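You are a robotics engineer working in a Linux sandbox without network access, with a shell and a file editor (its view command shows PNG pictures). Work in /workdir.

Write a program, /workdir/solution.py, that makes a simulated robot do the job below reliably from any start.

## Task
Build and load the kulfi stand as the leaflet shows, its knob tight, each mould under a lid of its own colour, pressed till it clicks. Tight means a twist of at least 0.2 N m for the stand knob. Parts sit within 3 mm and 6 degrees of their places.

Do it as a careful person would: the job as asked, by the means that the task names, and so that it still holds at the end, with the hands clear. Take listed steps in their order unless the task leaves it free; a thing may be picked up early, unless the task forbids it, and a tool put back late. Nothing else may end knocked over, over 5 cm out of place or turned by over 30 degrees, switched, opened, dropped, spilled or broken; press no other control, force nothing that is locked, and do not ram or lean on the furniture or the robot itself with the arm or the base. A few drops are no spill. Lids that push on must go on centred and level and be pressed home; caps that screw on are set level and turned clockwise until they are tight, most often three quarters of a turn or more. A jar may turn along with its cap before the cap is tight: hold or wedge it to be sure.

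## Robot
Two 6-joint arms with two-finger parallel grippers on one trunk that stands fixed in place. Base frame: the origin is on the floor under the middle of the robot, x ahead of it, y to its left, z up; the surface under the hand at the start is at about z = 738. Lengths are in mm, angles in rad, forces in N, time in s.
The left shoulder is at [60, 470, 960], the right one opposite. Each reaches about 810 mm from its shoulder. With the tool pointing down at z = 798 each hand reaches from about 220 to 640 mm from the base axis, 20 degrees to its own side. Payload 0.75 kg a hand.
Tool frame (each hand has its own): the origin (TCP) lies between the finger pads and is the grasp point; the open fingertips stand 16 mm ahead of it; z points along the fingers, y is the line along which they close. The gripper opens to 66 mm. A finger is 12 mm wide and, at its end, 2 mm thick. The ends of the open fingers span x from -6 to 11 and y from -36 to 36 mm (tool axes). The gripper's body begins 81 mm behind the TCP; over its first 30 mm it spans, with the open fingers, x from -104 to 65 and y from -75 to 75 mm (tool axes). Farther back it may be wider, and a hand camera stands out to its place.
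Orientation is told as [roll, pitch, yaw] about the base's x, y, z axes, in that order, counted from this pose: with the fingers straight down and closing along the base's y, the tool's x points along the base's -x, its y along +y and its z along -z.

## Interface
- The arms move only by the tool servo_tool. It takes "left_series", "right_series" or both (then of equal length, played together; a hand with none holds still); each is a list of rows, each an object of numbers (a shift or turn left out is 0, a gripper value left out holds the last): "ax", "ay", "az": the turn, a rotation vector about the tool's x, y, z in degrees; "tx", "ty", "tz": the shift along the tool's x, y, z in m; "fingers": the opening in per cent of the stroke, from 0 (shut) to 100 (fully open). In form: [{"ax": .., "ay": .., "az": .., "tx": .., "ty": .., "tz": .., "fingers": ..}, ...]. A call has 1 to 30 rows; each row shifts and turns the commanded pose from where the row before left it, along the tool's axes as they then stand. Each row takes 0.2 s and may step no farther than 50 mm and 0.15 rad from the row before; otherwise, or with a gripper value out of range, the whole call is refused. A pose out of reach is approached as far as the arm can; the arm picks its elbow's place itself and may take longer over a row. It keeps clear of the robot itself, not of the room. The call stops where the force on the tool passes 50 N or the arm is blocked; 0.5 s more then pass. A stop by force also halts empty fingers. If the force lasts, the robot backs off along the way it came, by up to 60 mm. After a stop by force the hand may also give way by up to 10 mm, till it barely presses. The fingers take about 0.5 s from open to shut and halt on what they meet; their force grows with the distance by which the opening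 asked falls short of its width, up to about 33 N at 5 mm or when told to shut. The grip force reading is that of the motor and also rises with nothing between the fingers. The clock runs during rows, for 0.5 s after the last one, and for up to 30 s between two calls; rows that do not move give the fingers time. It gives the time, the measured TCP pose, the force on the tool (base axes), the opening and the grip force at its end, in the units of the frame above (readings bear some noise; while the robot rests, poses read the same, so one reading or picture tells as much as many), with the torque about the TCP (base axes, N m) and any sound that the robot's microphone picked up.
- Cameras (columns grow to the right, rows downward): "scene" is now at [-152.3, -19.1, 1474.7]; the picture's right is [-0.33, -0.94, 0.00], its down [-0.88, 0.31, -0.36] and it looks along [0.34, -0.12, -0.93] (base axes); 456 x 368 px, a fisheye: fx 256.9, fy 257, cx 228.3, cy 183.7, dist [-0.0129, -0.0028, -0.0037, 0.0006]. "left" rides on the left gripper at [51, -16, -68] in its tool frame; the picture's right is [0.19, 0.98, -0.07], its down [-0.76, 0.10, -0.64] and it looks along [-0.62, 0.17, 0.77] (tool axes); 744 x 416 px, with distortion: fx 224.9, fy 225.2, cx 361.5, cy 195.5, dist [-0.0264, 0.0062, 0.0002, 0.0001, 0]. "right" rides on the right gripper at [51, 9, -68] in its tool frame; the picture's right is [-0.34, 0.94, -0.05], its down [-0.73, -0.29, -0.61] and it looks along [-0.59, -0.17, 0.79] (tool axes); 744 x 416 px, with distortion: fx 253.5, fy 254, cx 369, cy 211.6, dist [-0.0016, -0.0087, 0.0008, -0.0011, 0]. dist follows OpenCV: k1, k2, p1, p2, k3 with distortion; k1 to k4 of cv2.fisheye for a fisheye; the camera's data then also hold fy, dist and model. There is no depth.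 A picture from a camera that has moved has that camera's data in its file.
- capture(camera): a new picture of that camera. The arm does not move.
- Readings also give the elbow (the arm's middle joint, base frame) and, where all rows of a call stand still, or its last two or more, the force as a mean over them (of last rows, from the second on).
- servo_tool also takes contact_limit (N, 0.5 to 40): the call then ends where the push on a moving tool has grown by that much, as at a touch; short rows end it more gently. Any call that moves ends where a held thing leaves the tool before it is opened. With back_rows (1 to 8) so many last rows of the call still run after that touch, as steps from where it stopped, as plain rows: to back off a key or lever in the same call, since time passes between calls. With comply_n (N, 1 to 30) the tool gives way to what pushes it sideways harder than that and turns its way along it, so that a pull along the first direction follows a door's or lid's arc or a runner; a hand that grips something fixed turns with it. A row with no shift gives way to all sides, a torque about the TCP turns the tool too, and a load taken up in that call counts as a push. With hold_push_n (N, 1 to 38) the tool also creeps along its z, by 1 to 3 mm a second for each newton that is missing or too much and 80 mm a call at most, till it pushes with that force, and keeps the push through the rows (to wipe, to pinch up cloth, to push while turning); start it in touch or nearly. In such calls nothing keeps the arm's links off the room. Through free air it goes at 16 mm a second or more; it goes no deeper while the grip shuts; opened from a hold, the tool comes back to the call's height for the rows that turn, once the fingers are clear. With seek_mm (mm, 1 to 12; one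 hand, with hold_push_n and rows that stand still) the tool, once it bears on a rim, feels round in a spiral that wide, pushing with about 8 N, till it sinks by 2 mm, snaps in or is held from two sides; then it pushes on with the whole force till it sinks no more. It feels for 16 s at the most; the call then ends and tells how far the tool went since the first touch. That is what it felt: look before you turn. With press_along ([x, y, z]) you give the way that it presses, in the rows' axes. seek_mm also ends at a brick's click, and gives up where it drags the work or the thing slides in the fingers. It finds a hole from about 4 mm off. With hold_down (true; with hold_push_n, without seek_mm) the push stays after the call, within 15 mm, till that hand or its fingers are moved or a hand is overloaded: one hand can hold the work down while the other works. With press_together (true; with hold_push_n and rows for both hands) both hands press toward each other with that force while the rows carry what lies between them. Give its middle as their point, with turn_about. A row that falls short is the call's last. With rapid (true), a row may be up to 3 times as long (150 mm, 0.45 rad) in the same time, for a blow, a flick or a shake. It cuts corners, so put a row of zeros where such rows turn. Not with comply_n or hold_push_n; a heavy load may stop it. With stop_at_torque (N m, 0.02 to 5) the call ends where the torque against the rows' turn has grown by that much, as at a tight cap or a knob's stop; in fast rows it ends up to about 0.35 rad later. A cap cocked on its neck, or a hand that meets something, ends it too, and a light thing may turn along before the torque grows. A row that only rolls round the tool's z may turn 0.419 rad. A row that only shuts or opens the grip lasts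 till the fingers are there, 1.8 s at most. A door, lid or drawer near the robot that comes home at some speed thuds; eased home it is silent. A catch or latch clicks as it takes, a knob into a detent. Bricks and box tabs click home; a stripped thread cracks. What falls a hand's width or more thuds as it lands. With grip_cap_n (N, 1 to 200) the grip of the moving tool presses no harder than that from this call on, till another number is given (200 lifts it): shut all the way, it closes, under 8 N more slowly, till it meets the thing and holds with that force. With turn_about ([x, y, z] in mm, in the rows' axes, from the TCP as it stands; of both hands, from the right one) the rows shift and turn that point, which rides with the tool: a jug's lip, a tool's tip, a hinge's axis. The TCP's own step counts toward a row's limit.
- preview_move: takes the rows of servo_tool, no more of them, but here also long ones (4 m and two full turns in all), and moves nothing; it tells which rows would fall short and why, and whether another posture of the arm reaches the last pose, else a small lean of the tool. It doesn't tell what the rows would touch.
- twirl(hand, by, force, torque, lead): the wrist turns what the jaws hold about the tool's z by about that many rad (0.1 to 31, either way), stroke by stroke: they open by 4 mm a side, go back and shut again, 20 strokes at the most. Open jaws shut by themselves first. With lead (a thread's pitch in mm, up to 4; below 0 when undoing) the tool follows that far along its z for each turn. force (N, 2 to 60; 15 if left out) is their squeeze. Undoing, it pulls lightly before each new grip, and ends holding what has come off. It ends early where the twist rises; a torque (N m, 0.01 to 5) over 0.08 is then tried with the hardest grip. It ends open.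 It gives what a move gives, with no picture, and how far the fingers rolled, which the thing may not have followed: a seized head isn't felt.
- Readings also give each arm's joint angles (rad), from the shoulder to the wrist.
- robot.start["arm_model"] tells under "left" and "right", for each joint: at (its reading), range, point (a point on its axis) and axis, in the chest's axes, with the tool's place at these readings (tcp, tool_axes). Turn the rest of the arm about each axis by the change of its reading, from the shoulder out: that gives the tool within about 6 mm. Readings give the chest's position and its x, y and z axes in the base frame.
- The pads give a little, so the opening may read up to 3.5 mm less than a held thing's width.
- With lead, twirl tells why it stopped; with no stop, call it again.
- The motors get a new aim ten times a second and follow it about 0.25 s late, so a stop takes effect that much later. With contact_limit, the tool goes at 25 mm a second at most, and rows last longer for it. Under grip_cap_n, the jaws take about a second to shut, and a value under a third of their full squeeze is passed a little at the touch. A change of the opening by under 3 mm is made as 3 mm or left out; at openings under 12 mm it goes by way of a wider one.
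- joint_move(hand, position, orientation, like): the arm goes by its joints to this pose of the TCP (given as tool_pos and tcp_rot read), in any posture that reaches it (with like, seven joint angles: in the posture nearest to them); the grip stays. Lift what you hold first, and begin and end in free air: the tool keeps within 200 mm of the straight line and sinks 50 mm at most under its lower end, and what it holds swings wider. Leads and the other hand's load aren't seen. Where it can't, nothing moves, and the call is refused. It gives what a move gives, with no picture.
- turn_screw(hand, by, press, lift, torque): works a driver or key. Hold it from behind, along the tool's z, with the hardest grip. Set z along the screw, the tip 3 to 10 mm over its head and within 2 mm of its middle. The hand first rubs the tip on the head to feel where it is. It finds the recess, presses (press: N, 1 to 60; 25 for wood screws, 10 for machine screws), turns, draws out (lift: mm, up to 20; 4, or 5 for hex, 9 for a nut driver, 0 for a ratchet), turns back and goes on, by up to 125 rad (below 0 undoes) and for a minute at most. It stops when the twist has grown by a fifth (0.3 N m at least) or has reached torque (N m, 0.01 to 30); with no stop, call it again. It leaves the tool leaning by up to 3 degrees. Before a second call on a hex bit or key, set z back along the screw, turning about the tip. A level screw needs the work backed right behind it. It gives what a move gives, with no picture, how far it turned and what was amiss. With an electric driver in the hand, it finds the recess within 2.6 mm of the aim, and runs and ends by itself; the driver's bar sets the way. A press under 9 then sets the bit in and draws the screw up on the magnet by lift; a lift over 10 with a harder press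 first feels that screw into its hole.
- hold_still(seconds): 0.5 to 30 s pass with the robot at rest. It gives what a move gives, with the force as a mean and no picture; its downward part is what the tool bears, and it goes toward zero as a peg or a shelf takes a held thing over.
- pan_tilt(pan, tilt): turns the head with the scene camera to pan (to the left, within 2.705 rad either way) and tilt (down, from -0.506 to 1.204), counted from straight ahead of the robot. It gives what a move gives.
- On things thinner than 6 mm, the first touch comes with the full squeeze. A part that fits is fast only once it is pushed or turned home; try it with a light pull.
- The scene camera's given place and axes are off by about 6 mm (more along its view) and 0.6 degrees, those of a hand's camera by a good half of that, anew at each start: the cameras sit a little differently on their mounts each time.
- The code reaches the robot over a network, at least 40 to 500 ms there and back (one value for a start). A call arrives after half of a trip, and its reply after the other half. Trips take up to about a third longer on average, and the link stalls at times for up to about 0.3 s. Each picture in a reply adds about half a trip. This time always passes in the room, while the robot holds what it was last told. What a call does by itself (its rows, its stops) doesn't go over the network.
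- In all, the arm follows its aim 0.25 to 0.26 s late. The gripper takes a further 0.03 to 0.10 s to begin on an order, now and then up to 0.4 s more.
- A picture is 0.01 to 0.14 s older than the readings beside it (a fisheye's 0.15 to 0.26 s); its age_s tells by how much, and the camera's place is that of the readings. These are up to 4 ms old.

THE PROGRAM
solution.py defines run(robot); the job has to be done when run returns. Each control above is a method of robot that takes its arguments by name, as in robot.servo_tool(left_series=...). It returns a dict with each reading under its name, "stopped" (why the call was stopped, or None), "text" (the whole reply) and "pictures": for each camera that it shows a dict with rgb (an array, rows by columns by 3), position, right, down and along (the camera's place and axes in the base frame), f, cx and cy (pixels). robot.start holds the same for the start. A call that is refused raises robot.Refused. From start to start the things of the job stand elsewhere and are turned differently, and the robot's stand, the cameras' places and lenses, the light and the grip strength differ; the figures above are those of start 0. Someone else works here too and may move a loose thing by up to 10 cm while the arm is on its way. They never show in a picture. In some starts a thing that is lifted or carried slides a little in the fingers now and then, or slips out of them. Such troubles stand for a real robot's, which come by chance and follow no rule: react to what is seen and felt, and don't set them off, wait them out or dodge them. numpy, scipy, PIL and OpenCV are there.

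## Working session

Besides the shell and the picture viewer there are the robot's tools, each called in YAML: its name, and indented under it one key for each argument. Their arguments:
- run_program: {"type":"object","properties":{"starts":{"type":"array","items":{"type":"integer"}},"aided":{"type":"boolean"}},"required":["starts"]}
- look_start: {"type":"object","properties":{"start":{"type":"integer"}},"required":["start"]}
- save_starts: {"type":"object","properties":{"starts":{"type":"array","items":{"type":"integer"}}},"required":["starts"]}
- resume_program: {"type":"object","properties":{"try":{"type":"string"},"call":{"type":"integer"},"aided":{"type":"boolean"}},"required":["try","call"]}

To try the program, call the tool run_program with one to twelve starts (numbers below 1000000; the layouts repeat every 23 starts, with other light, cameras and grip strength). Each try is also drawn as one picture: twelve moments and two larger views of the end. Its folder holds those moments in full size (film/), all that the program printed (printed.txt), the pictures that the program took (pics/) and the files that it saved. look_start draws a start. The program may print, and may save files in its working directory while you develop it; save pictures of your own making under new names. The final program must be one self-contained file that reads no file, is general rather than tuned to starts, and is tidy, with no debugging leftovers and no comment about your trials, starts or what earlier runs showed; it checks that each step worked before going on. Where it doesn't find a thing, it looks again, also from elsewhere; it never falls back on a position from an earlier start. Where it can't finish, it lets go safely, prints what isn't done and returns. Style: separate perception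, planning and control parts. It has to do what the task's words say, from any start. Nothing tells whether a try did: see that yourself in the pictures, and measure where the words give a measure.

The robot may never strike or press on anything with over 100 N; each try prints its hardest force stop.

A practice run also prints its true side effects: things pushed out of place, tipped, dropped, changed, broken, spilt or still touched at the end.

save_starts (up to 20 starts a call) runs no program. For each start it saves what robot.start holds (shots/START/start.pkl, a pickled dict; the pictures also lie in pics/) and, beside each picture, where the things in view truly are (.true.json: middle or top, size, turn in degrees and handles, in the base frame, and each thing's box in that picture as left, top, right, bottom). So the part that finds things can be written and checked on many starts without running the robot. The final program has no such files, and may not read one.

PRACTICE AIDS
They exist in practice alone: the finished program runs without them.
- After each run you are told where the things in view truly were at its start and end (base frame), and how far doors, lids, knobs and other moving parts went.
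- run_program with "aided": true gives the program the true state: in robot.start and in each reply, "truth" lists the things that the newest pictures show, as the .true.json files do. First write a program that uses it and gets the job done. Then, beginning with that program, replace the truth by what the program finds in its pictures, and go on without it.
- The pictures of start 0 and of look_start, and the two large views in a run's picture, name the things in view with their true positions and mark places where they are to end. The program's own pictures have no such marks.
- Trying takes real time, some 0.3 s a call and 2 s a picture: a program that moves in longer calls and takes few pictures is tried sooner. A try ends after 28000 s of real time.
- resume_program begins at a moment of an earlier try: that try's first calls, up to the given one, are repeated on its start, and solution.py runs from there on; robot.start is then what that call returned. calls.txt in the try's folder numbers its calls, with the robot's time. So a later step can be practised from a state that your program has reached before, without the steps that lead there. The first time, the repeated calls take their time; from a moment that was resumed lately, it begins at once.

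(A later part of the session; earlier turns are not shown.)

```bash
cd /workdir && cat src/g_* src/h_*
```

```text
# ----------------------------------------------------------------------------------------------
# Planning: free room, viewpoints, grasps and routes
# ----------------------------------------------------------------------------------------------

# Boxes round the gripper's rail, the housing behind it and the wrist: spans in x, y and z.
HAND_BOXES = [((-35, 35), (-75, 75), (-111, -81)), ((-104, -35), (-30, 30), (-120, -90)),
              ((-35, 35), (-35, 35), (-230, -200))]

LEFT_WALL = 590.0           # y
PLATFORM = (215.0, 835.0)   # x of the front edge and z of the top of the robot's own platform
PAD = np.array([2.5, 0.0, 13.0])    # where the fingertips meet a part, in the tool frame
ON_AXIS = np.array([0.7, 0.0, 13.0])    # the same for a part that the wrist is to turn
DEEP = np.array([2.0, 0.0, 2.0])        # and for one that is dragged
TRAY = 8.0                  # thickness
CUPS = 38.0                 # height above the table of the cups in which the moulds wait


def hand_points(model, gap):
    """Points on a hand with its camera, in the tool frame."""
    boxes = HAND_BOXES + [model.mount().p[:, None] + [(-10, 17), (-12, 12), (-20, 10)]]
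    grids = [itertools.product(*(np.linspace(low, high, 2 + int((high - low) / 32)) for low, high in box))
             for box in boxes]
    return np.concatenate([finger_points(gap, -1), finger_points(gap, 1), list(itertools.chain(*grids))])


class Room:
    """What a hand keeps clear of: the furniture, and the given parts as upright columns."""

    def __init__(self, floor, parts):
        self.floor = floor
        self.columns = np.array([
            [*part.at(z) + UP * radius * part.scale * length(part.pose.R[:2, 2]), radius * part.scale]
            for part in parts for radius, z in part.kind.profile[1::2]]).reshape(-1, 4)

    def clearance(self, points, relief=0.0):
        """The least distance of some points from anything, with the wall and the leaflets set back by relief."""
        x, y, z = points.reshape(-1, 3).T
        beside = np.hypot(x[:, None] - self.columns[:, 0], y[:, None] - self.columns[:, 1]) - self.columns[:, 3]
        gaps = [np.maximum(beside, z[:, None] - self.columns[:, 2]), z - self.floor,
                np.minimum(LEFT_WALL - y, LEAFLETS[0] + LEAFLETS[1] * (z - self.floor) - x) + relief,
                np.maximum(x - PLATFORM[0], z - PLATFORM[1])]
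        return min(gap.min(initial=np.inf) for gap in gaps)


def viewpoint(model, target, yaw, lean, distance, gaze=20 * DEG):
    """The tool pose that shows a target at some distance, by the angle gaze off the fingers' way."""
    axes = tool_axes(yaw, lean)
    return Pose(target - axes @ (model.mount().p + distance * np.array([-np.sin(gaze), 0, np.cos(gaze)])), axes)


def viewpoints(model, room, target, choices, spare=30.0):
    """Those tool poses that the arm can safely take, for choices of (yaw off its own line, lean, distance)."""
    poses = []
    for yaw, lean, distance in choices:
        yaw = bearing(target - model.shoulder) + np.sign(model.shoulder[1]) * yaw * DEG
        q = model.angles(viewpoint(model, target, yaw, lean * DEG, distance), bend=model.ELBOW_BEND + 0.1)
        if model.margin(q) > -0.02 and room.clearance(model.tool(q).at(hand_points(model, OPEN))) > spare:
            poses.append(model.tool(q))
    return poses


def peek_pose(model, room, load, hold, above, aside, thing):
    """The tool pose, some way aside of the given one, from which a thing shows best past the load."""
    gap = 2 * load.grip[0] * load.scale
    points = np.vstack([hand_points(model, gap), hold.local(load.surface())])
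    view, options = model.view(model.first_picture, gap), [Match(-1, above)]
    for way, rise in itertools.product(heading(np.arange(0, 360, 15) * DEG), (0, 0.3)):
        tool = above.moved(aside * (way + rise * (way + UP)))
        held = Part(load.kind, load.colour, load.scale, tool @ hold.inverse())
        clearance = room.clearance(tool.at(points))
        if model.margin(model.angles(tool)) > 0 and clearance > 6 and held.pose.p[0] - held.radius > PLATFORM[0] - 50:
            view.pose = tool @ model.mount()
            edges = outline(view, thing.edges, thing.pose, thing.scale, [held])
            seen = np.mean(edges.exposed & view.visible(view.project(thing.pose.at(edges.points))))
            steepness = unit(view.pose.p - thing.pose.p)[2]
            options.append(Match(seen + min(clearance, 25) / 100 + steepness / 2 - rise / 2, tool))
    return best_first(options)[0].pose


def hold_on(part, lean):
    """The tool's pose in the frame of a part that it grips."""
    axes = tool_axes(0.0, lean)
    return Pose(part.grip[1] * part.scale * UP - axes @ {"knob": ON_AXIS, "base": DEEP}.get(part.kind.name, PAD), axes)


def opening(part):
    """The gap at which the fingers pass a part freely."""
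    return 2 * part.grip[0] * part.scale + 13


def best_spin(model, room, part, pose, hold, pull=(0, 0, 0), roll=0.0, spare=0.0, berth=1.0):
    """The part's pose, turned about its own axis to where the hand holds it best: clear of things, with
    the wrist rolled as asked and the fingers closing along a pull. None if it can't be held with an
    angle to spare in each joint and a berth round the hand."""
    points, options = hand_points(model, opening(part)), []
    for yaw in np.arange(0, 360, 7.5) * DEG:
        spun = pose @ upright(np.zeros(3), yaw)
        low, high = (spun.moved(lift * UP) @ hold for lift in (0, part.height + 40))
        q = model.angles(low)
        margin = min(model.margin(q), model.margin(model.angles(high)))
        clearance = room.clearance(low.at(points)) if margin > spare else 0
        if clearance > berth:
            freedom = min(clearance / 8, 1) + min(room.clearance(high.at(points)) / 30, 1) + min(2 * margin, 0.5)
            options.append(Match(freedom - 0.2 * abs(q[3]) - 0.1 * abs(q[5] - roll) - abs(spun.R[:, 0] @ pull), spun))
    return best_first(options)[0].pose if options else None


def plan_grasp(model, room, part, targets, steepest=60, pull=(0, 0, 0), roll=0.0):
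    """The tool pose that grips a part, leaning as little as is needed to bring it to one of the targets too."""
    leans = sorted(range(-steepest, steepest + 1, 5), key=lambda lean: abs(lean) + 12 * (lean < 0))
    holds = {lean: hold_on(part, lean * DEG) for lean in leans}
    start = cache(lambda lean, berth: best_spin(model, room, part, part.pose, holds[lean], pull, roll, berth=berth))
    for (spare, berth), target, lean in itertools.product([(0.18, 8), (0.18, 1), (0, 1)], targets, leans):
        if start(lean, berth) and best_spin(model, room, part, target, holds[lean], spare=spare, berth=min(berth, 4)):
            return start(lean, berth) @ holds[lean]
    return None


# How a kind of part goes onto the part that carries it. mouth and rest: the heights of its foot above
# the carrier's at which it enters and at which it comes to rest; steepest: how far the hand may lean,
# in degrees; aside: how far off it is held to leave the seat in view; roll: where the wrist should be;
# catch: how far it sinks at least when it enters.
Fitting = namedtuple("Fitting", "mouth rest steepest aside roll catch", defaults=(60, 0.0, 0.0, 2.8))
FITTINGS = {
    "tube": Fitting(79.3, 9.0),
    "disc": Fitting(79.3, 51.4, aside=185),
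    "knob": Fitting(79.3, 74.6, steepest=0, roll=-2.3, catch=1.6),
    "mould": Fitting(3.5, -42.4),
    "lid": Fitting(91.7, 86.1, steepest=15, aside=55),
}


class Seat:
    """The place of a part on its carrier."""

    def __init__(self, part, carrier, offset=(0, 0, 0)):
        self.part, self.carrier, self.offset = part, carrier, offset
        self.fitting = FITTINGS[part.kind.name]
        self.loose = part.kind in (KNOB, LID)       # till it has been tightened or has clicked

    def at(self, height):
        return upright(self.carrier.pose.at((self.offset + height * UP) * self.carrier.scale))

    def mouth(self):
        return self.at(self.fitting.mouth)

    def rest(self):
        return self.at(self.fitting.rest)

    def is_taken(self, within=4.2):
        off = self.part.pose.p - self.rest().p
        return length(level(off)) < within and -10 < off[2] < 4


def loading_holes(disc, model):
    """The disc's holes in clockwise order, beginning with the three that are farthest from an arm."""
    farthest = length(disc.pose.at(HOLE_PLACES) - model.shoulder).argmax()
    return HOLE_PLACES[(farthest + 1 - np.arange(6)) % 6]


def stand_place(left, right, stand, others, leeway):
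    """A place to which the stand can slide, and where both hands reach it from straight above.
    None if that would shorten their reach by no more than the leeway."""
    places = np.vstack([stand.pose.p, table_places(stand.pose.p[2], 5.0)])
    ways = places - stand.pose.p
    free = places[:, 0] > PLATFORM[0] + stand.radius + 15
    for part in others:
        beside = level(part.pose.p - stand.pose.p)
        nearest = ways * np.clip(ways @ beside / (length(ways) ** 2 + 1e-9), 0, 1)[:, None]
        free &= length(beside - nearest) > min(stand.radius + part.radius + 20, length(beside) - 2)
    reach = np.maximum(length(level(places - right.shoulder)),
                       length(level(places - left.shoulder)) + HOLE_RING * stand.scale - 20)
    best = np.where(free, reach, np.inf).argmin()
    return upright(places[best]) if reach[0] > reach[best] + leeway else None


def spare_places(part, others, table):
    """Some free places on the bare strip of the table in front of the boards, the nearest first."""
    places = np.array([(290, y, table) for y in range(-400, 401, 40)])
    freedom = np.min([length(level(places - other.pose.p)) - 2 * other.radius for other in others], axis=0)
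    places = places[freedom >= min(freedom.max(), part.radius + 25)]
    return [upright(place) for place in sorted(places, key=lambda place: length(place - part.pose.p))[:8:2]]


def lying_poses(part, places):
    """Poses in which to lay down a fallen part: as low and with its top as nearly ahead as may be.
    A lid that is let go aslant tips onto its rim."""
    ways = itertools.product((0, 12, 24, 36), FALLEN[part.kind.name].tilts, (0, 40, -40, 80, -80, 130, -130), places)
    return [part.resting(place.p + lift * UP, about(2, yaw * DEG) @ about(1, tilt * DEG)) for lift, tilt, yaw, place in ways]


def straight(model, start, end):
    """Joint angles along a straight line between two tool poses."""
    spin = turn_vector(end.R @ start.R.T)
    shares = np.linspace(0, 1, 2 + int(length(end.p - start.p) / 10 + length(spin) / 0.1))
    return np.array([model.angles(Pose(start.p + share * (end.p - start.p), turn(share * spin) @ start.R))
                     for share in shares])


def route(model, room, points, start, goal, spare=20.0):
    """Legs of joint angles: straight up, across above all that is in the way, and straight down."""
    for relief, height in itertools.product((0, spare), min(start.p[2], goal.p[2]) + np.arange(0, 400, 15)):
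        up, down = (straight(model, end, end.moved(UP * max(height - end.p[2], 0))) for end in (start, goal))
        across = np.linspace(up[-1], down[-1], 24)
        if all(room.clearance(model.tool(q).at(points), relief) > spare for q in across):
            return [up, across, down[::-1]]
    return None


# ----------------------------------------------------------------------------------------------
# Control: one arm
# ----------------------------------------------------------------------------------------------

class Trouble(Exception):
    """A step did not work."""


class Snug(Trouble):
    """A turn ended because its torque had grown."""


class Arm:
    """Moves an arm by its joints and makes up for their softness and friction.

    goal is where the joints are meant to be, aim what they are told in order to get there.
    """

    STIFFNESS = np.array([43, 265, 227, 10.4, 37, 10.4]) * 1000     # N mm / rad
    DESCENT = np.array([1, 1, 1, 1, -1, 1])                         # how joints turn as the tool sinks

    def __init__(self, robot, name):
        self.robot, self.name = robot, name
        self.model = ArmModel(robot.start, name)
        self.reading = robot.start
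        self.aim = self.goal = self.angles()
        self.direction = self.DESCENT
        self.trim = np.zeros(6)
        self.load = self.hold = None        # the part in the hand, and the tool's pose in its frame
        self.snaps = 0                      # how many have been heard
        self.anchor()

    def anchor(self):
        """Gives the aim as an absolute pose, so that the steps that follow start from a known one."""
        pose = self.model.forward(self.aim)
        with suppress(self.robot.Refused):
            self.reading = self.robot.joint_move(
                hand=self.name, position=pose.p.tolist(), like=self.reading[f"{self.name}_joint angles"],
                orientation=Rotation.from_matrix(pose.R @ TOOL_DOWN).as_euler("xyz").tolist())

    def angles(self):
        return self.model.inverse(read_pose(self.reading, self.name))

    def pose(self):
        return self.model.tool(self.angles())

    def goal_pose(self):
        return self.model.tool(self.goal)

    def load_pose(self):
        return self.pose() @ self.hold.inverse()

    def gap(self):
        return self.reading[f"{self.name}_finger_gap"]

    def torque(self):
        """The torque with which the load resists a clockwise turn."""
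        return -read_pose(self.reading, self.name).R[:, 2] @ self.reading[f"{self.name}_moment"]

    def grips(self, part):
        """Whether the fingers stand as far apart as the part is thick."""
        return -4.5 < self.gap() - 2 * part.grip[0] * part.scale < 2.5

    def points(self):
        """Points on the hand and its load, in the tool frame."""
        points = hand_points(self.model, self.gap())
        return np.vstack([points, self.hold.local(self.load.surface())]) if self.load else points

    def look(self):
        return self.model.view(self.robot.capture(camera=self.name)["pictures"][self.name], self.gap())

    def lag(self, q):
        """How far the joints come to rest off their aim: by their sag, and by friction against the way they turn."""
        weight = 0.0425 * length(level(self.model.forward(q).p - self.model.shoulder))
        return ([0, weight + 5, 7, 0, 0, 0] - self.direction * [2, weight - 1, 5, 3, 3, 2.5]) / 1000

    def send(self, aims, gap=None, **options):
        """Plays joint aims as rows of servo_tool."""
        rows = []
        for aim in aims:
            whole = self.model.forward(self.aim).inverse() @ self.model.forward(aim)
            widest = 0.14 if np.any(aim[:5] != self.aim[:5]) else 0.41
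            count = 1 + int(max(length(whole.p) / 46, length(turn_vector(whole.R)) / widest))
            for q in np.linspace(self.aim, aim, count + 1)[1:]:
                step = self.model.forward(self.aim).inverse() @ self.model.forward(q)
                values = np.concatenate([step.p / 1000, turn_vector(step.R) / DEG]).round(9).tolist()
                rows.append(dict(zip(("tx", "ty", "tz", "ax", "ay", "az"), values)))
                self.aim = q
        if gap is not None:
            rows[0]["fingers"] = float(np.clip(100 * gap / OPEN, 0, 100))
        for first in range(0, len(rows), 30):
            self.play(rows[first:first + 30], **options)
            if self.load and gap is None and self.gap() < 3:
                raise Trouble(f"the {self.load} has left the fingers")

    def play(self, rows, **options):
        """One call of servo_tool. Where it is cut short, the arm's aim becomes where it stands."""
        try:
            self.reading = self.robot.servo_tool(**{f"{self.name}_series": rows}, **options)
        except self.robot.Refused as refusal:
            self.aim = self.goal = self.angles()
            raise Trouble(f"a move was refused ({refusal})") from refusal
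        text = self.reading["text"]
        self.snaps += "snap" in text or "click" in text
        if self.reading["stopped"] or "out of reach" in text:
            self.aim = self.goal = self.angles()
            raise (Snug if "torque grew" in text else Trouble)(self.reading["stopped"] or "a pose was out of reach")

    def follow(self, legs, step=40.0, gap=None):
        """Goes along legs of joint angles, each eased in and out, by at most step mm a row."""
        aims = []
        for leg in legs:
            leg = np.vstack([self.goal, leg])
            strides = np.maximum(length(np.diff(self.model.forward(leg).p, axis=0)), 200 * length(np.diff(leg, axis=0)))
            way = np.concatenate([[0], np.cumsum(strides)])
            times = np.linspace(0, 1, 2 + int(1.5 * way[-1] / step + min(way[-1], 2)))[1:]
            for gone in way[-1] * times**2 * (3 - 2 * times):
                q = np.array([np.interp(gone, way, angles) for angles in leg.T])
                self.direction = np.where(abs(q - self.goal) > 1e-4, np.sign(q - self.goal), self.direction)
                self.goal = q
                aims.append(q - self.lag(q) + self.trim)
        self.send(aims + aims[-1:], gap)

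    def travel(self, goal, room, spare=20.0):
        legs = route(self.model, room, self.points(), self.goal_pose(), goal, spare)
        if legs is None:
            raise Trouble(f"the {self.name} hand has no free way")
        self.trim = np.zeros(6)
        self.follow(legs)
        self.anchor()

    def move(self, goal, step=10.0, gap=None):
        """Goes straight to a tool pose."""
        self.follow([straight(self.model, self.goal_pose(), goal)], step, gap)

    def dip(self, q, depth):
        """Joint angles that take the tool lower by the shoulder alone, which is the truest way."""
        return q + np.eye(6)[1] * depth / length(level(self.model.forward(q).p - self.model.shoulder))

    def settle(self, goal, point, tolerance, above=0.0, tries=4):
        """Hovers where a dip leads a point of the tool to its goal. The joints stick a little
        differently each time, so the arm comes in anew till the point is within the tolerance."""
        q = self.dip(self.model.angles(goal), -above)
        slopes = self.model.jacobian(q, self.model.forward(q).at(point))
        sinking = np.sign(np.linalg.solve(slopes, [0, 0, -1, 0, 0, 0]) + 2e-4 * self.DESCENT)
        sinking[1] = 1
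        for _ in range(tries):
            self.follow([q - 0.014 * sinking, q], 10.0)
            miss = self.pose().at(point) - self.model.tool(q).at(point)
            if length(miss - slopes[:3, 1] * miss[2] / slopes[2, 1]) < tolerance and abs(miss[2]) < 1.5 + above / 2:
                return
            self.trim = np.clip(self.trim + 0.6 * (q - self.angles()), -0.02, 0.02)

    def sink(self, depth):
        self.follow([self.dip(self.goal, depth)], 3.0)

    def rest(self):
        """Stays where it is without pressing on anything: in the middle of the joints' friction."""
        self.goal, self.direction, self.trim = self.angles(), np.zeros(6), np.zeros(6)
        self.send(np.linspace(self.aim, self.goal - self.lag(self.goal), 4)[1:])

    def roll(self, angle, step=0.4, **options):
        """Turns the last joint alone."""
        turned = np.eye(6)[5] * angle
        self.goal = self.goal + turned
        self.send(self.aim + np.linspace(0, turned, 2 + int(abs(angle) / step))[1:], **options)

    def slopes(self):
        return self.model.jacobian(self.goal, self.model.forward(self.goal).at(PAD))

    def give(self, force):
        """How far the joints' aim has to lead for the tool to bear down with a force."""
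        return -force * self.slopes()[2] / self.STIFFNESS

    def push(self, force, place):
        """Raises by some newtons the force with which the load bears down, steering against its drift off a place."""
        back = 0.6 * level(place.p - self.load_pose().p)
        lead = self.give(force) + np.linalg.solve(self.slopes(), [*back, 0, 0, 0])
        self.send(self.aim + np.linspace(0, lead, 3 + int(force / 4))[1:])

    def grip(self, gap):
        self.send([self.aim] * 3, gap)


# ----------------------------------------------------------------------------------------------
# Control: handling the parts
# ----------------------------------------------------------------------------------------------

PECKS = [0.62 * np.sqrt(k) * heading(2.4 * k) for k in range(24)]
STROKE = 2.5        # the wrist's roll to either side while screwing
PITCH = 1.0         # of the knob's thread
THREAD = 6.5        # how far the knob can go down it
TIGHT = 0.38        # N m that the knob is meant to get
TIGHT_ENOUGH = 0.3  # N m; more than is asked, as the reading has the wrist's friction in it
RELIEF = 3          # N by which the stand is lifted while it slides
FIRMEST = 44        # N on a lid


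def take(arm, part, grasp):
    """Comes down on a part from above and grips it."""
    above = grasp.moved(UP * (part.pose.at(part.surface()).max(axis=0) - part.at(part.grip[1]) + 10))
    arm.move(above, gap=opening(part))
    arm.settle(above, PAD, 0.7)
    arm.move(grasp, 5)
    arm.grip(0)
    arm.load, arm.hold = part, part.pose.inverse() @ arm.pose()
    if not arm.grips(part):
        release(arm)
        raise Trouble(f"the fingers missed the {part}")


def release(arm):
    with suppress(Trouble):
        arm.rest()
    arm.grip(max(opening(arm.load), arm.gap() + 10))
    arm.load = None
    arm.move(arm.goal_pose().moved(50 * UP))
    arm.grip(OPEN)


def drag(arm, place):
    """Slides the load over the table, bearing part of its weight. The soft arm falls short, so it
    aims farther till it is there."""
    grasp, lead = arm.goal_pose(), np.zeros(3)
    arm.trim = arm.trim + arm.give(-RELIEF)
    for _ in range(4):
        arm.move(grasp.moved(level(place.p - grasp.at(PAD)) + lead), 12)
        missing = level(place.p - arm.pose().at(PAD))
        lead = lead + missing
        if length(missing) < 4 or length(lead + missing) > 75:
            break
    arm.move(grasp.moved(level(arm.pose().at(PAD) - grasp.at(PAD))))


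def height_over(arm, pose):
    return arm.load_pose().p[2] - pose.p[2]


def hover(arm, pose, tolerance, above=0.0):
    """Brings the load's foot to a pose, or to where a dip leads it there."""
    arm.settle(pose @ arm.hold, arm.hold.local(np.zeros(3)), tolerance, above)


def peck(arm, pose, depth):
    """Dips the load through a pose and tells how far below that it got."""
    hover(arm, pose, 0.5, above=4)
    arm.sink(height_over(arm, pose) + depth)
    return -height_over(arm, pose)


def feel_rim(arm, mouth):
    """Sets the load lightly on the rim beside a mouth, and returns the mouth at that height."""
    peck(arm, mouth.moved(4.5 * (mouth @ arm.hold).R[:, 1]), 4)
    for depth in (4, 7):
        if -height_over(arm, mouth) > depth - 2:
            arm.sink(3)
    return mouth.moved(UP * height_over(arm, mouth))


def enter(arm, mouth, catch):
    """Pecks round the middle of a close fit till the load goes deeper, by catch, than the time before.
    Returns the mouth as felt."""
    mouth = feel_rim(arm, mouth)
    for offset in PECKS:
        arm.sink(-12)
        depth = peck(arm, mouth.moved(offset), 6)
        if depth > catch:
            return mouth.moved(level(arm.load_pose().p - mouth.p))
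        mouth = mouth.moved(-depth * UP)
    raise Trouble(f"the {arm.load} did not enter its seat")


def lower(arm, rest):
    """Lowers the load by stages, and checks that something bears it at the right height."""
    while True:
        height = max(height_over(arm, rest) - 14, -7)
        arm.move(rest.moved(height * UP) @ arm.hold, 5)
        if height_over(arm, rest) > max(height, 0) + 6:
            jiggle(arm, rest)
        elif height == -7:
            break
    if height_over(arm, rest) < -4.5:
        raise Trouble(f"nothing bears the {arm.load}")
    arm.load.pose = rest


def jiggle(arm, rest):
    """Frees a load that has caught on a ledge, by leaning it lightly to all sides."""
    caught = height_over(arm, rest)
    for way in heading(np.array([180, 0, 90, 270, 135, 315, 225, 45]) * DEG):
        arm.move(rest.moved(rest.R @ way * 4.5 + (caught - 5) * UP) @ arm.hold, 4)
        if height_over(arm, rest) < caught - 1.5:
            return
    raise Trouble(f"the {arm.load} stuck on its way down")


def straighten(arm, point):
    """Rights a leaning mould by its lid, which belongs at a point."""
    axes = arm.load_pose().R
    rest = Pose(point, swing(axes[:, 2], UP) @ axes)
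    arm.move(rest.moved(6 * UP) @ arm.hold, 4)
    lower(arm, rest)


def stroke(arm):
    """Turns the knob clockwise as far as the wrist goes, and tells whether it has become snug."""
    arm.rest()
    arm.push(5, arm.load_pose())
    with suppress(Snug):
        arm.roll(STROKE - arm.goal[5], 0.2, stop_at_torque=0.14)
        return False
    return True


def start_thread(arm):
    """Gives the knob its first stroke, and tries with a light pull whether the thread has caught."""
    stroke(arm)
    arm.rest()
    seated = arm.load_pose()
    arm.sink(-10)
    if height_over(arm, seated) > 6:
        raise Trouble("the thread did not catch")
    arm.sink(10)


def screw(arm):
    """Turns the knob down stroke by stroke, following it along its thread, till it is tight."""
    start, sunk = arm.load.pose, 0.0
    for _ in range(16):
        sunk = min(sunk + PITCH * (arm.angles()[5] + STROKE) / (2 * np.pi), THREAD)
        arm.load.pose = start.moved(-sunk * UP)
        regrip(arm, -STROKE - arm.angles()[5])
        if stroke(arm):
            return tighten(arm)
    raise Trouble("the knob did not become snug")


def tighten(arm):
    """Turns the snug knob on by small steps, bearing down so that the stand stays put."""
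    arm.rest()
    place, torques = arm.load_pose(), [0.0]
    for _ in range(3):
        arm.push(6, place)
    for _ in range(10):
        arm.push(1.5, place)
        arm.roll(0.05)
        torques.append(arm.torque())
        if torques[-1] > TIGHT and torques[-2] > TIGHT_ENOUGH:
            break
    if sorted(torques)[-2] < TIGHT_ENOUGH:
        raise Trouble("the fingers or the stand slipped before the knob was tight")


def regrip(arm, roll=0.0):
    """Opens the fingers, rolls the wrist and grips the load anew."""
    arm.rest()
    arm.grip(opening(arm.load))
    arm.roll(roll)
    arm.rest()
    arm.move(Pose((arm.load.pose @ arm.hold).p, arm.goal_pose().R), 3)
    arm.grip(0)
    if not arm.grips(arm.load):
        raise Trouble(f"the {arm.load} is gone")


def press(arm, snaps):
    """Bears down on the lid harder and harder, till more snaps than the given count have been heard."""
    for _ in range(2):
        with suppress(Trouble):
            arm.rest()
            arm.sink(0.5)
            for _ in range(FIRMEST // 4):
                if arm.snaps == snaps:
                    arm.push(4, arm.load.pose)
        if arm.snaps > snaps:
            return
        regrip(arm)
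    raise Trouble(f"the {arm.load} did not click")
```

```bash
cd /workdir && cat src/f_* src/i_* src/j_*
```

```text
# ----------------------------------------------------------------------------------------------
# Perception: finding a thing again, on the table or in the hand
# ----------------------------------------------------------------------------------------------

def vacant(places, parts):
    places = places[(places[:, 0] > 200) & (places[:, 0] < LEAFLETS[0] + 15)]
    for part in parts:
        off = places - part.pose.p
        places = places[(length(level(off)) > 0.8 * part.radius) | (off[:, 2] > max(part.height - 8, 18))]
    return places


def has_own_colour(views, part, pose, cover):
    """Whether no other colour than the part's own prevails just inside its outline at a pose."""
    shares = Counter()
    for view in views:
        edges = outline(view, part.edges, pose, part.scale, cover)
        pixels = view.project(pose.at(edges.points)) - 3 * edges.normals
        balanced = sample(view.rgb, pixels[None]) / bright_shade(view.rgb[::8, ::8]) * np.float32(TABLE_TINT)
        for colour, paint in paints(balanced).items():
            shares[colour] += paint[0] @ (edges.exposed & view.visible(pixels))
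    return shares[part.colour] == max(shares.values())


def recognise(views, thing, places, cover, count=1, yaws=(0.0,), free_height=True, tilt=None):
    """The exact pose of a part or the stand, if it shows at one of the places; else None.
    Away from where it was, it has to show more clearly. One view does not tell the knob's height."""
    shape, kind = thing.edges, thing.kind
    free_height = free_height and (kind is not KNOB or len(views) > 1)
    matches = best_first(match for yaw in yaws for match in search(
        views, shape, about(2, yaw) @ thing.pose.R, thing.scale, places, count, blur=1.6, hidden=0.2))
    fits = [fit(views, shape, match.pose, thing.scale, (8, 8, 5 * free_height), tilt or thing.wobble, 0.2, kind.focus,
                reaches=(6, 4, 3, 2, 2), cover=cover, slack=thing.slack) for match in matches[:count]]
    for twin in (part for part in cover if str(part) == str(thing)):
        fits = [found for found in fits if length(found.pose.p - twin.pose.p) > twin.radius]
    if thing.kind in (MOULD, LID):
        fits = [found for found in fits if has_own_colour(views, thing, found.pose, cover)]
    best = max(fits, key=lambda found: found.support * min(found.seen, 0.6), default=Fit(thing.pose, 0, 0))
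    unmoved = length(level(best.pose.p - thing.pose.p)) < 3
    clear = best.support > (0.48 if unmoved else 0.6) and best.seen > (0.08 if isinstance(thing, Stand) else 0.25)
    return best.pose if clear else None


def recognise_fallen(views, part, places, cover, yaws):
    """The pose of a part that has come down on one of the places, on its foot or in another way; else None."""
    pose = recognise(views, Part(part.kind, part.colour, part.scale), places, cover, 3, yaws, tilt=0.1)
    for tilt in FALLEN[part.kind.name].tilts:
        lying = Part(part.kind, part.colour, part.scale, part.resting(np.zeros(3), about(1, tilt * DEG)))
        pose = pose or recognise(views, lying, places[::3] + lying.pose.p * UP, cover, 4, np.arange(0, 360, 10) * DEG, tilt=0.1)
    return pose


def is_upturned(views, lid):
    """Whether a lid shows the top and the foot of its inner wall rather than its stud."""
    shapes = cone(6.3, 11, 6.3, 20.3, "any", 16), [Ring(20, 10.2, "dark")], [Ring(20, 2, "light", -1)]
    stud, top, foot = (np.mean([match_scores(view, shape, lid.pose, lid.scale, level_grid(1.5, 0.75), blur=0.8).max()
                                for view in views]) for shape in shapes)
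    return min(top + 0.1, foot + 0.25) > stud


def find_hold(view, part, hold):
    """How the hand truly holds a part, given how it is thought to; None if the part is not there.
    The outlines of knob and lid tell too little about their tilt, and the knob's about its height."""
    tool = view.model.tool(view.state)
    shift = (3, 3, 0.2 if part.kind is KNOB else 3)
    tilt = 0.002 if part.kind in (KNOB, LID) else 0.1
    found = fit([view], part.edges, tool @ hold.inverse(), part.scale, shift, tilt, 0.05 * (part.kind is DISC),
                part.grip[1], reaches=(10, 7, 4, 3, 2, 2), slack=part.slack)
    return found.pose.inverse() @ tool if found.support > 0.4 else None


# ----------------------------------------------------------------------------------------------
# The bench: what is known of the things on it, and where the hands go to look at them
# ----------------------------------------------------------------------------------------------

TABLE = 738.0       # roughly, till the survey has measured it
HEAD_POSES = [(0.05, 0.8), (0.2, 0.9), (-0.1, 0.7)]

# Viewpoints as (yaw off the arm's line, lean, distance).
SURVEY_OWN_SIDE = [(0, 30, 330), (-30, 20, 260), (-85, 0, 250), (0, 5, 230), (85, 0, 250), (55, 25, 280)]
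SURVEY_MIDDLE = [(45, 15, 300), (-5, 15, 260)]
LEAFLET_LOOKS = [(0, 35, 300), (25, 35, 250)]
CLOSE_LOOKS = [(yaw, 15, 200) for yaw in (-50, -25, 0, 25, 50)]
WIDE_LOOKS = [(yaw, 10, 300) for yaw in (0, 40)]


class Bench:
    def __init__(self, robot):
        self.robot = robot
        self.arms = self.left, self.right = [Arm(robot, hand) for hand in HANDS]
        self.away = set(self.arms)      # the arms that are not parked
        self.head = HeadModel()
        self.table = TABLE
        self.parts, self.cups = [], []
        self.stand = self.order = None
        self.skew = 0                   # degrees by which viewpoints are turned off the usual ones

    def part(self, kind):
        return next(part for part in self.parts if part.kind is kind)

    def others(self, thing=None):
        without = self.stand.parts if isinstance(thing, Stand) else [thing]
        return [part for part in self.parts if part not in without]

    def holder(self, part):
        return next((arm for arm in self.arms if arm.load is part), None)

    def free_arms(self, point):
        """The arms that hold nothing, the one nearer to a point first."""
        return sorted((arm for arm in self.arms if not arm.load), key=lambda arm: length(arm.model.shoulder - point))

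    def room(self, without=None, floor=CUPS):
        return Room(self.table + floor, [part for part in self.others(without) if not self.holder(part)] + self.cups)

    def spare_places(self, part):
        return spare_places(part, self.others(part), self.table)

    def go(self, arm, pose, spare=20.0):
        """Takes one hand to a pose, once the other one is out of the way."""
        for other in self.away - {arm}:
            self.park(other)
        self.away.add(arm)
        arm.travel(pose, self.room(), spare)

    def park(self, arm):
        pose = Pose(np.array([270, np.sign(arm.model.shoulder[1]) * 440, 1000]), TOOL_DOWN)
        if arm.load:
            pose = Pose(pose.p + [60, 0, -60], tool_axes(0.0, np.arcsin(-arm.hold.R[2, 0])))
        arm.travel(pose, self.room())
        self.away.discard(arm)

    def looks(self, arm, target, choices):
        """Views of a target from the first and the last of the viewpoints; from farther off where need be."""
        for farther in range(0, 161, 40):
            poses = viewpoints(arm.model, self.room(), target, np.add(choices, [self.skew, 0, farther]))
            if len(poses) > len(choices) / 2:
                break
        views = []
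        for pose in poses[:1] + poses[1:][-1:]:
            self.go(arm, pose)
            views.append(arm.look())
        return views

    def survey(self):
        """Finds all parts and the errors of arms and cameras, and reads the leaflet."""
        for pan, tilt in HEAD_POSES:
            self.robot.pan_tilt(pan=pan, tilt=tilt)
            for arm in self.arms:
                self.park(arm)
            for model in (self.head, self.left.model, self.right.model):
                model.errors = np.zeros_like(model.errors)
            overview = self.robot.capture(camera="scene")["pictures"]["scene"]
            self.parts = spot_kit(self.head.view(overview), TABLE)
            coloured = np.mean([part.at(part.kind.focus) for part in self.parts if part.colour], axis=0)
            left_views, right_views = self.tour(self.left, coloured), self.tour(self.right, self.part(DISC).pose.p)
            tube = self.part(TUBE)
            sightings = calibrate(self.head.view(overview), left_views + right_views, self.others(tube))
            if all(sum(sighting.view.model is arm.model for sighting in sightings) >= 8 for arm in self.arms):
                break
        else:
            raise Trouble("the parts could not be made out")
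        self.stand = Stand(self.part(BASE))
        self.cups = [Part(CUP, None, part.scale, part.pose) for part in self.parts if part.kind is MOULD]
        self.table, tube.scale = self.stand.pose.p[2], self.stand.scale
        places = vacant(table_places(self.table + TRAY, 3.0), self.others(tube))
        tube.pose = recognise(right_views, tube, places[places[:, 1] < 100], self.others(tube), 3) or tube.pose
        self.order = self.read_order(left_views + right_views)

    def tour(self, arm, side):
        """Views of the arm's own side of the table and of the base, in many postures."""
        pictures, readings = [], []
        for target, choices in ((side, SURVEY_OWN_SIDE), (self.part(BASE).pose.p, SURVEY_MIDDLE)):
            for pose in viewpoints(arm.model, self.room(), target, choices, 40):
                self.go(arm, pose, 35)
                pictures.append(self.robot.capture(camera=arm.name)["pictures"][arm.name])
                readings.append(read_pose(arm.reading, arm.name))
        arm.model.find_mount(pictures, readings)
        return [arm.model.view(picture, OPEN) for picture in pictures]

    def read_order(self, views):
        """The order of colours that most views of the leaflet show. Looks again till two of them agree."""
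        votes = Counter()
        pages = (np.array([LEAFLETS[0] + 50, y, self.table + 100]) for y in (0, 150, -150, 300, -300))
        for batch in itertools.chain([views], (self.looks(self.free_arms(page)[0], page, LEAFLET_LOOKS) for page in pages)):
            votes.update(filter(None, (read_leaflet(view, self.table) for view in batch)))
            if max(votes.values(), default=0) > 1:
                break
        if not votes:
            raise Trouble("the leaflet could not be read")
        return votes.most_common(1)[0][0]

    def find(self, views, thing, middle, radius, **options):
        """Places a thing anew if the views show it within a radius of a point, and tells whether they do."""
        cover = [part for part in self.parts if part is not thing]
        places = middle + level_grid(radius, min(radius / 6, 2.5))
        if radius < 30:
            pose = recognise(views, thing, places, cover, **options)
        else:
            yaws = np.arange(-30, 30, 6) * DEG if thing.kind is DISC else [0.0]
            likely = np.vstack([vacant(places, self.others(thing)), middle + level_grid(8, 2)])
            pose = recognise(views, thing, likely, cover, 3, yaws, **options)
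            if pose is None and thing is not self.stand:
                ground = vacant(level(places) + (self.table + TRAY / 2) * UP, cover)
                pose = recognise_fallen(views, thing, ground, cover, yaws)
        thing.pose = pose or thing.pose
        if pose and thing is self.part(DISC):
            self.align_stand()
        return bool(pose)

    def align_stand(self):
        """A disc at the height of its seat hides the stand, but tells where that is."""
        off = self.part(DISC).pose.p - Seat(self.part(DISC), self.part(BASE)).rest().p
        if abs(off[2]) < 10:
            self.stand.pose = self.stand.pose.moved(level(off))

    def locate(self, thing):
        """Looks at a thing from two sides, where it should be or else wherever it seems to be. Returns the views."""
        for guess in itertools.chain([thing.pose.p], self.sweep(thing)):
            views = self.looks(self.free_arms(guess)[0], guess + thing.kind.focus * UP, CLOSE_LOOKS)
            if views and self.find(views, thing, guess, 120):
                return views
        raise Trouble(f"the {thing} was not found")

    def sweep(self, thing):
        """Looks over the whole table, near a lost thing's last place first, and yields where it seems to be."""
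        last = level(thing.pose.p) + (self.table + TRAY / 2) * UP
        patches = [np.array([x, y, last[2]]) for x in (340, 580) for y in range(-360, 501, 210)]
        for patch in [last] + sorted(patches, key=lambda patch: length(patch - last)):
            views = self.looks(self.free_arms(patch)[0], patch, WIDE_LOOKS)
            if views and self.find(views, thing, patch, 170):
                yield thing.pose.p


# ----------------------------------------------------------------------------------------------
# The job
# ----------------------------------------------------------------------------------------------

SKEWS = (0, 0, 15, -15, 30, -30, 8, -8, 22, -22)    # one for each try at a step, so that the tries differ


class Job:
    def __init__(self, robot):
        self.bench = Bench(robot)
        self.leeway = 14.0      # of the stand's place

    def perform(self):
        self.bench.survey()
        for seat in self.seats():
            self.persist(seat)

    def seats(self):
        """The leaflet's steps in their order. Each one is worked out when those before it are done."""
        bench = self.bench
        for kind in (TUBE, DISC, KNOB):
            yield Seat(bench.part(kind), bench.part(BASE))
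        bench.locate(bench.stand)
        for colour, hole in zip(bench.order, loading_holes(bench.part(DISC), bench.left.model)):
            yield Seat(self.handiest(MOULD, colour), bench.part(DISC), hole)
        for mould in [part for part in bench.stand.parts if part.kind is MOULD]:
            yield Seat(self.handiest(LID, mould.colour), mould)

    def handiest(self, kind, colour):
        loose = [part for part in self.bench.others(self.bench.stand) if part.kind is kind and part.colour == colour]
        return min(loose, key=lambda part: length(part.pose.p - self.bench.left.model.shoulder))

    def persist(self, seat):
        """Tries a step till it has worked, looking at things anew after each failure."""
        for failures, self.bench.skew in enumerate(SKEWS):
            try:
                if failures:
                    self.recover(seat, regrasp=seat.loose or failures % 2 == 0)
                self.bring_stand()
                self.install(seat)
                self.bench.stand.parts.append(seat.part)
                return
            except Trouble as trouble:
                print(f"Fitting the {seat.part}: {trouble}.")
        raise Trouble(f"the {seat.part} could not be fitted")

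    def recover(self, seat, regrasp):
        """Notes where a lost part may have come down, or sets a held one down for a new grip.
        Then looks for the stand, unless the disc may be hiding it."""
        bench, part = self.bench, seat.part
        arm = bench.holder(part)
        if arm and not arm.grips(part):
            below = level(arm.load_pose().p) + bench.table * UP
            part.pose = seat.rest() if length(level(below - seat.rest().p)) < 30 else upright(below)
            release(arm)
        elif arm and (regrasp or part.has_fallen):
            self.set_down(arm)
        if part.kind is not DISC:
            bench.locate(bench.stand)

    def better_place(self):
        bench = self.bench
        return stand_place(bench.left.model, bench.right.model, bench.stand, bench.others(bench.stand), self.leeway)

    def bring_stand(self):
        """Slides the stand, which is too heavy to lift, to where both hands work on it well."""
        bench, stand = self.bench, self.bench.stand
        views = self.better_place() and bench.locate(stand)
        while place := self.better_place():
            arm, way = bench.free_arms(stand.pose.p)[0], place.p - stand.pose.p
            handle = [part for part in stand.parts if not part.colour][-1]
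            grasp = plan_grasp(arm.model, bench.room(handle, 0), handle, [handle.pose.moved(way)], pull=unit(way))
            self.pick(arm, handle, grasp, views)
            with suppress(Trouble):
                drag(arm, place)
            stand.pose = stand.pose.moved(level(arm.pose().at(PAD) - stand.pose.p))
            release(arm)
            views = bench.locate(stand)
            if length(place.p - stand.pose.p) > 0.8 * length(way):
                self.leeway += 8
                raise Trouble("the stand did not come along")

    def install(self, seat):
        bench, part = self.bench, seat.part
        arm = bench.holder(part)
        if arm is None:
            views = bench.locate(part)
            if seat.is_taken() and not seat.loose:
                return
            arm = self.fetch(seat, views)
        snaps = arm.snaps
        try:
            if not seat.is_taken():
                self.insert(arm, seat)
        except Trouble:
            if arm.snaps == snaps:
                raise
        try:
            if seat.loose and part.kind is KNOB:
                screw(arm)
            elif seat.loose:
                press(arm, snaps)
            seat.loose = False
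        finally:
            release(arm)
        if part.kind is not KNOB:
            self.check(arm, seat)

    def fetch(self, seat, views):
        """Grips a part so that it can go on its seat, if need be after moving or turning it. Returns the arm."""
        part = seat.part
        for _ in range(5):
            if part.kind is LID and part.pose.R[2, 2] > 0 and is_upturned(views, part):
                part.pose = Pose(part.at(10.2), part.pose.R @ about(0, np.pi))
            if arm := self.pick_for(part, [part.kind.grip], [seat.rest()], seat.fitting.steepest, views):
                return arm
            self.shift(part, views)
            views = self.bench.locate(part)
        raise Trouble("no grip suits its seat")

    def shift(self, part, views):
        """Takes a part in any way, and puts it down where and how it is handier."""
        grips, targets = [part.kind.grip], self.bench.spare_places(part)
        if part.has_fallen:
            lying = lying_poses(part, targets)
            grips, targets = FALLEN[part.kind.name].grips, lying if part.kind is MOULD else targets + lying
        arm = self.pick_for(part, grips, targets, 150, views)
        if arm is None:
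            raise Trouble(f"the {part} cannot be reached")
        self.set_down(arm, targets)

    def pick_for(self, part, grips, targets, steepest, views):
        """Grips a part so that it can be brought to one of the targets. Returns the arm, if there is a way."""
        bench = self.bench
        for arm, part.grip in itertools.product(bench.free_arms(part.pose.p), grips):
            if grasp := plan_grasp(arm.model, bench.room(part, 0), part, targets, steepest, roll=4 * bench.skew * DEG):
                self.pick(arm, part, grasp, views)
                return arm
        return None

    def pick(self, arm, part, grasp, views):
        """Grips a part after a last look from close by, which counts where the earlier views disagree."""
        if grasp is None:
            raise Trouble(f"the {part} cannot be reached")
        thing = self.bench.stand if part in self.bench.stand.parts else part
        planned = part.at(part.grip[1])
        self.bench.go(arm, grasp.moved(50 * (UP - level(grasp.R[:, 2]))))
        last = [arm.look()]
        if not self.bench.find(last, thing, thing.pose.p, 8):
            raise Trouble(f"the {thing} is no longer where it was")
        close = thing.pose
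        self.bench.find(views + last, thing, close.p, 4)
        if length(level(thing.pose.p - close.p)) > 3:
            thing.pose = close
        take(arm, part, grasp.moved(part.at(part.grip[1]) - planned))

    def carry(self, arm, places, roll=0.0):
        """The load's pose at the first of the places that the arm reaches, turned to where it holds it best."""
        for place in places:
            pose = best_spin(arm.model, self.bench.room(floor=0), arm.load, place, arm.hold, roll=roll)
            if pose:
                return pose
        raise Trouble(f"the {arm.load} cannot be brought to its place")

    def set_down(self, arm, targets=()):
        """Puts the load down at one of the targets, or else at a spare place."""
        places = self.bench.spare_places(arm.load)
        place = self.carry(arm, [*targets, *places, *lying_poses(arm.load, places)])
        self.bench.go(arm, place.moved(30 * UP) @ arm.hold)
        arm.hold = find_hold(arm.look(), arm.load, arm.hold) or arm.hold
        arm.move(place.moved(-5 * UP) @ arm.hold, 5)
        arm.load.pose = place
        release(arm)

    def aim(self, arm, seat):
        """Carries the load to above its seat and looks at both; where the seat does not show, the other
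        hand looks for it. Returns the load's pose in the seat's mouth."""
        bench, part, stand, aside = self.bench, arm.load, self.bench.stand, seat.fitting.aside
        sought, located = seat.carrier if seat.carrier.kind is MOULD else stand, False
        for _ in range(4):
            mouth = Pose(seat.mouth().p, self.carry(arm, [seat.rest()], seat.fitting.roll).R)
            above = mouth.moved(22 * UP) @ arm.hold
            bench.go(arm, peek_pose(arm.model, bench.room(), part, arm.hold, above, aside, sought) if aside else above)
            view = arm.look()
            arm.hold = find_hold(view, part, arm.hold) or arm.hold
            part.pose = arm.load_pose()
            shown = any(bench.find([view], stand, stand.pose.p, radius, free_height=False) for radius in (25, 130))
            if sought is not stand:
                shown = bench.find([view], sought, sought.pose.p, 4, free_height=False)
            if not (shown or located):
                located = bench.locate(stand)
            elif length(seat.mouth().p - mouth.p) < 8:
                mouth = Pose(seat.mouth().p, mouth.R)
                if aside:
                    bench.go(arm, mouth.moved(22 * UP) @ arm.hold)
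                return mouth
        raise Trouble("its seat does not stay in place")

    def insert(self, arm, seat):
        part = seat.part
        if part.kind is LID and not seat.loose:
            return straighten(arm, seat.rest().p)
        mouth = self.aim(arm, seat)
        if part.kind is MOULD:
            hover(arm, mouth, 1.0, above=4)
        else:
            mouth = enter(arm, mouth, seat.fitting.catch)
        lower(arm, mouth.moved(seat.rest().p - seat.mouth().p))
        if part.kind is KNOB:
            start_thread(arm)

    def check(self, arm, seat):
        """Looks whether the part that the hand has just let go of sits on its seat."""
        views = [arm.look()]
        self.bench.find(views, self.bench.stand, self.bench.stand.pose.p, 20, free_height=False)
        if not (self.bench.find(views, seat.part, seat.rest().p, 4, tilt=0.01) and seat.is_taken(within=3.0)):
            raise Trouble("it does not show on its seat")

    def withdraw(self):
        """Sets down whatever is still held and takes the hands clear."""
        for arm in self.bench.arms:
            with suppress(Trouble):
                if arm.load:
                    self.set_down(arm)
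                self.bench.park(arm)


def run(robot):
    job = Job(robot)
    try:
        job.perform()
        print("The stand is built and loaded.")
    except Trouble as trouble:
        undone = ", ".join(map(str, job.bench.others(job.bench.stand))) or "all parts"
        print(f"Stopped because {trouble}. Not fitted: {undone}.")
    job.withdraw()
```

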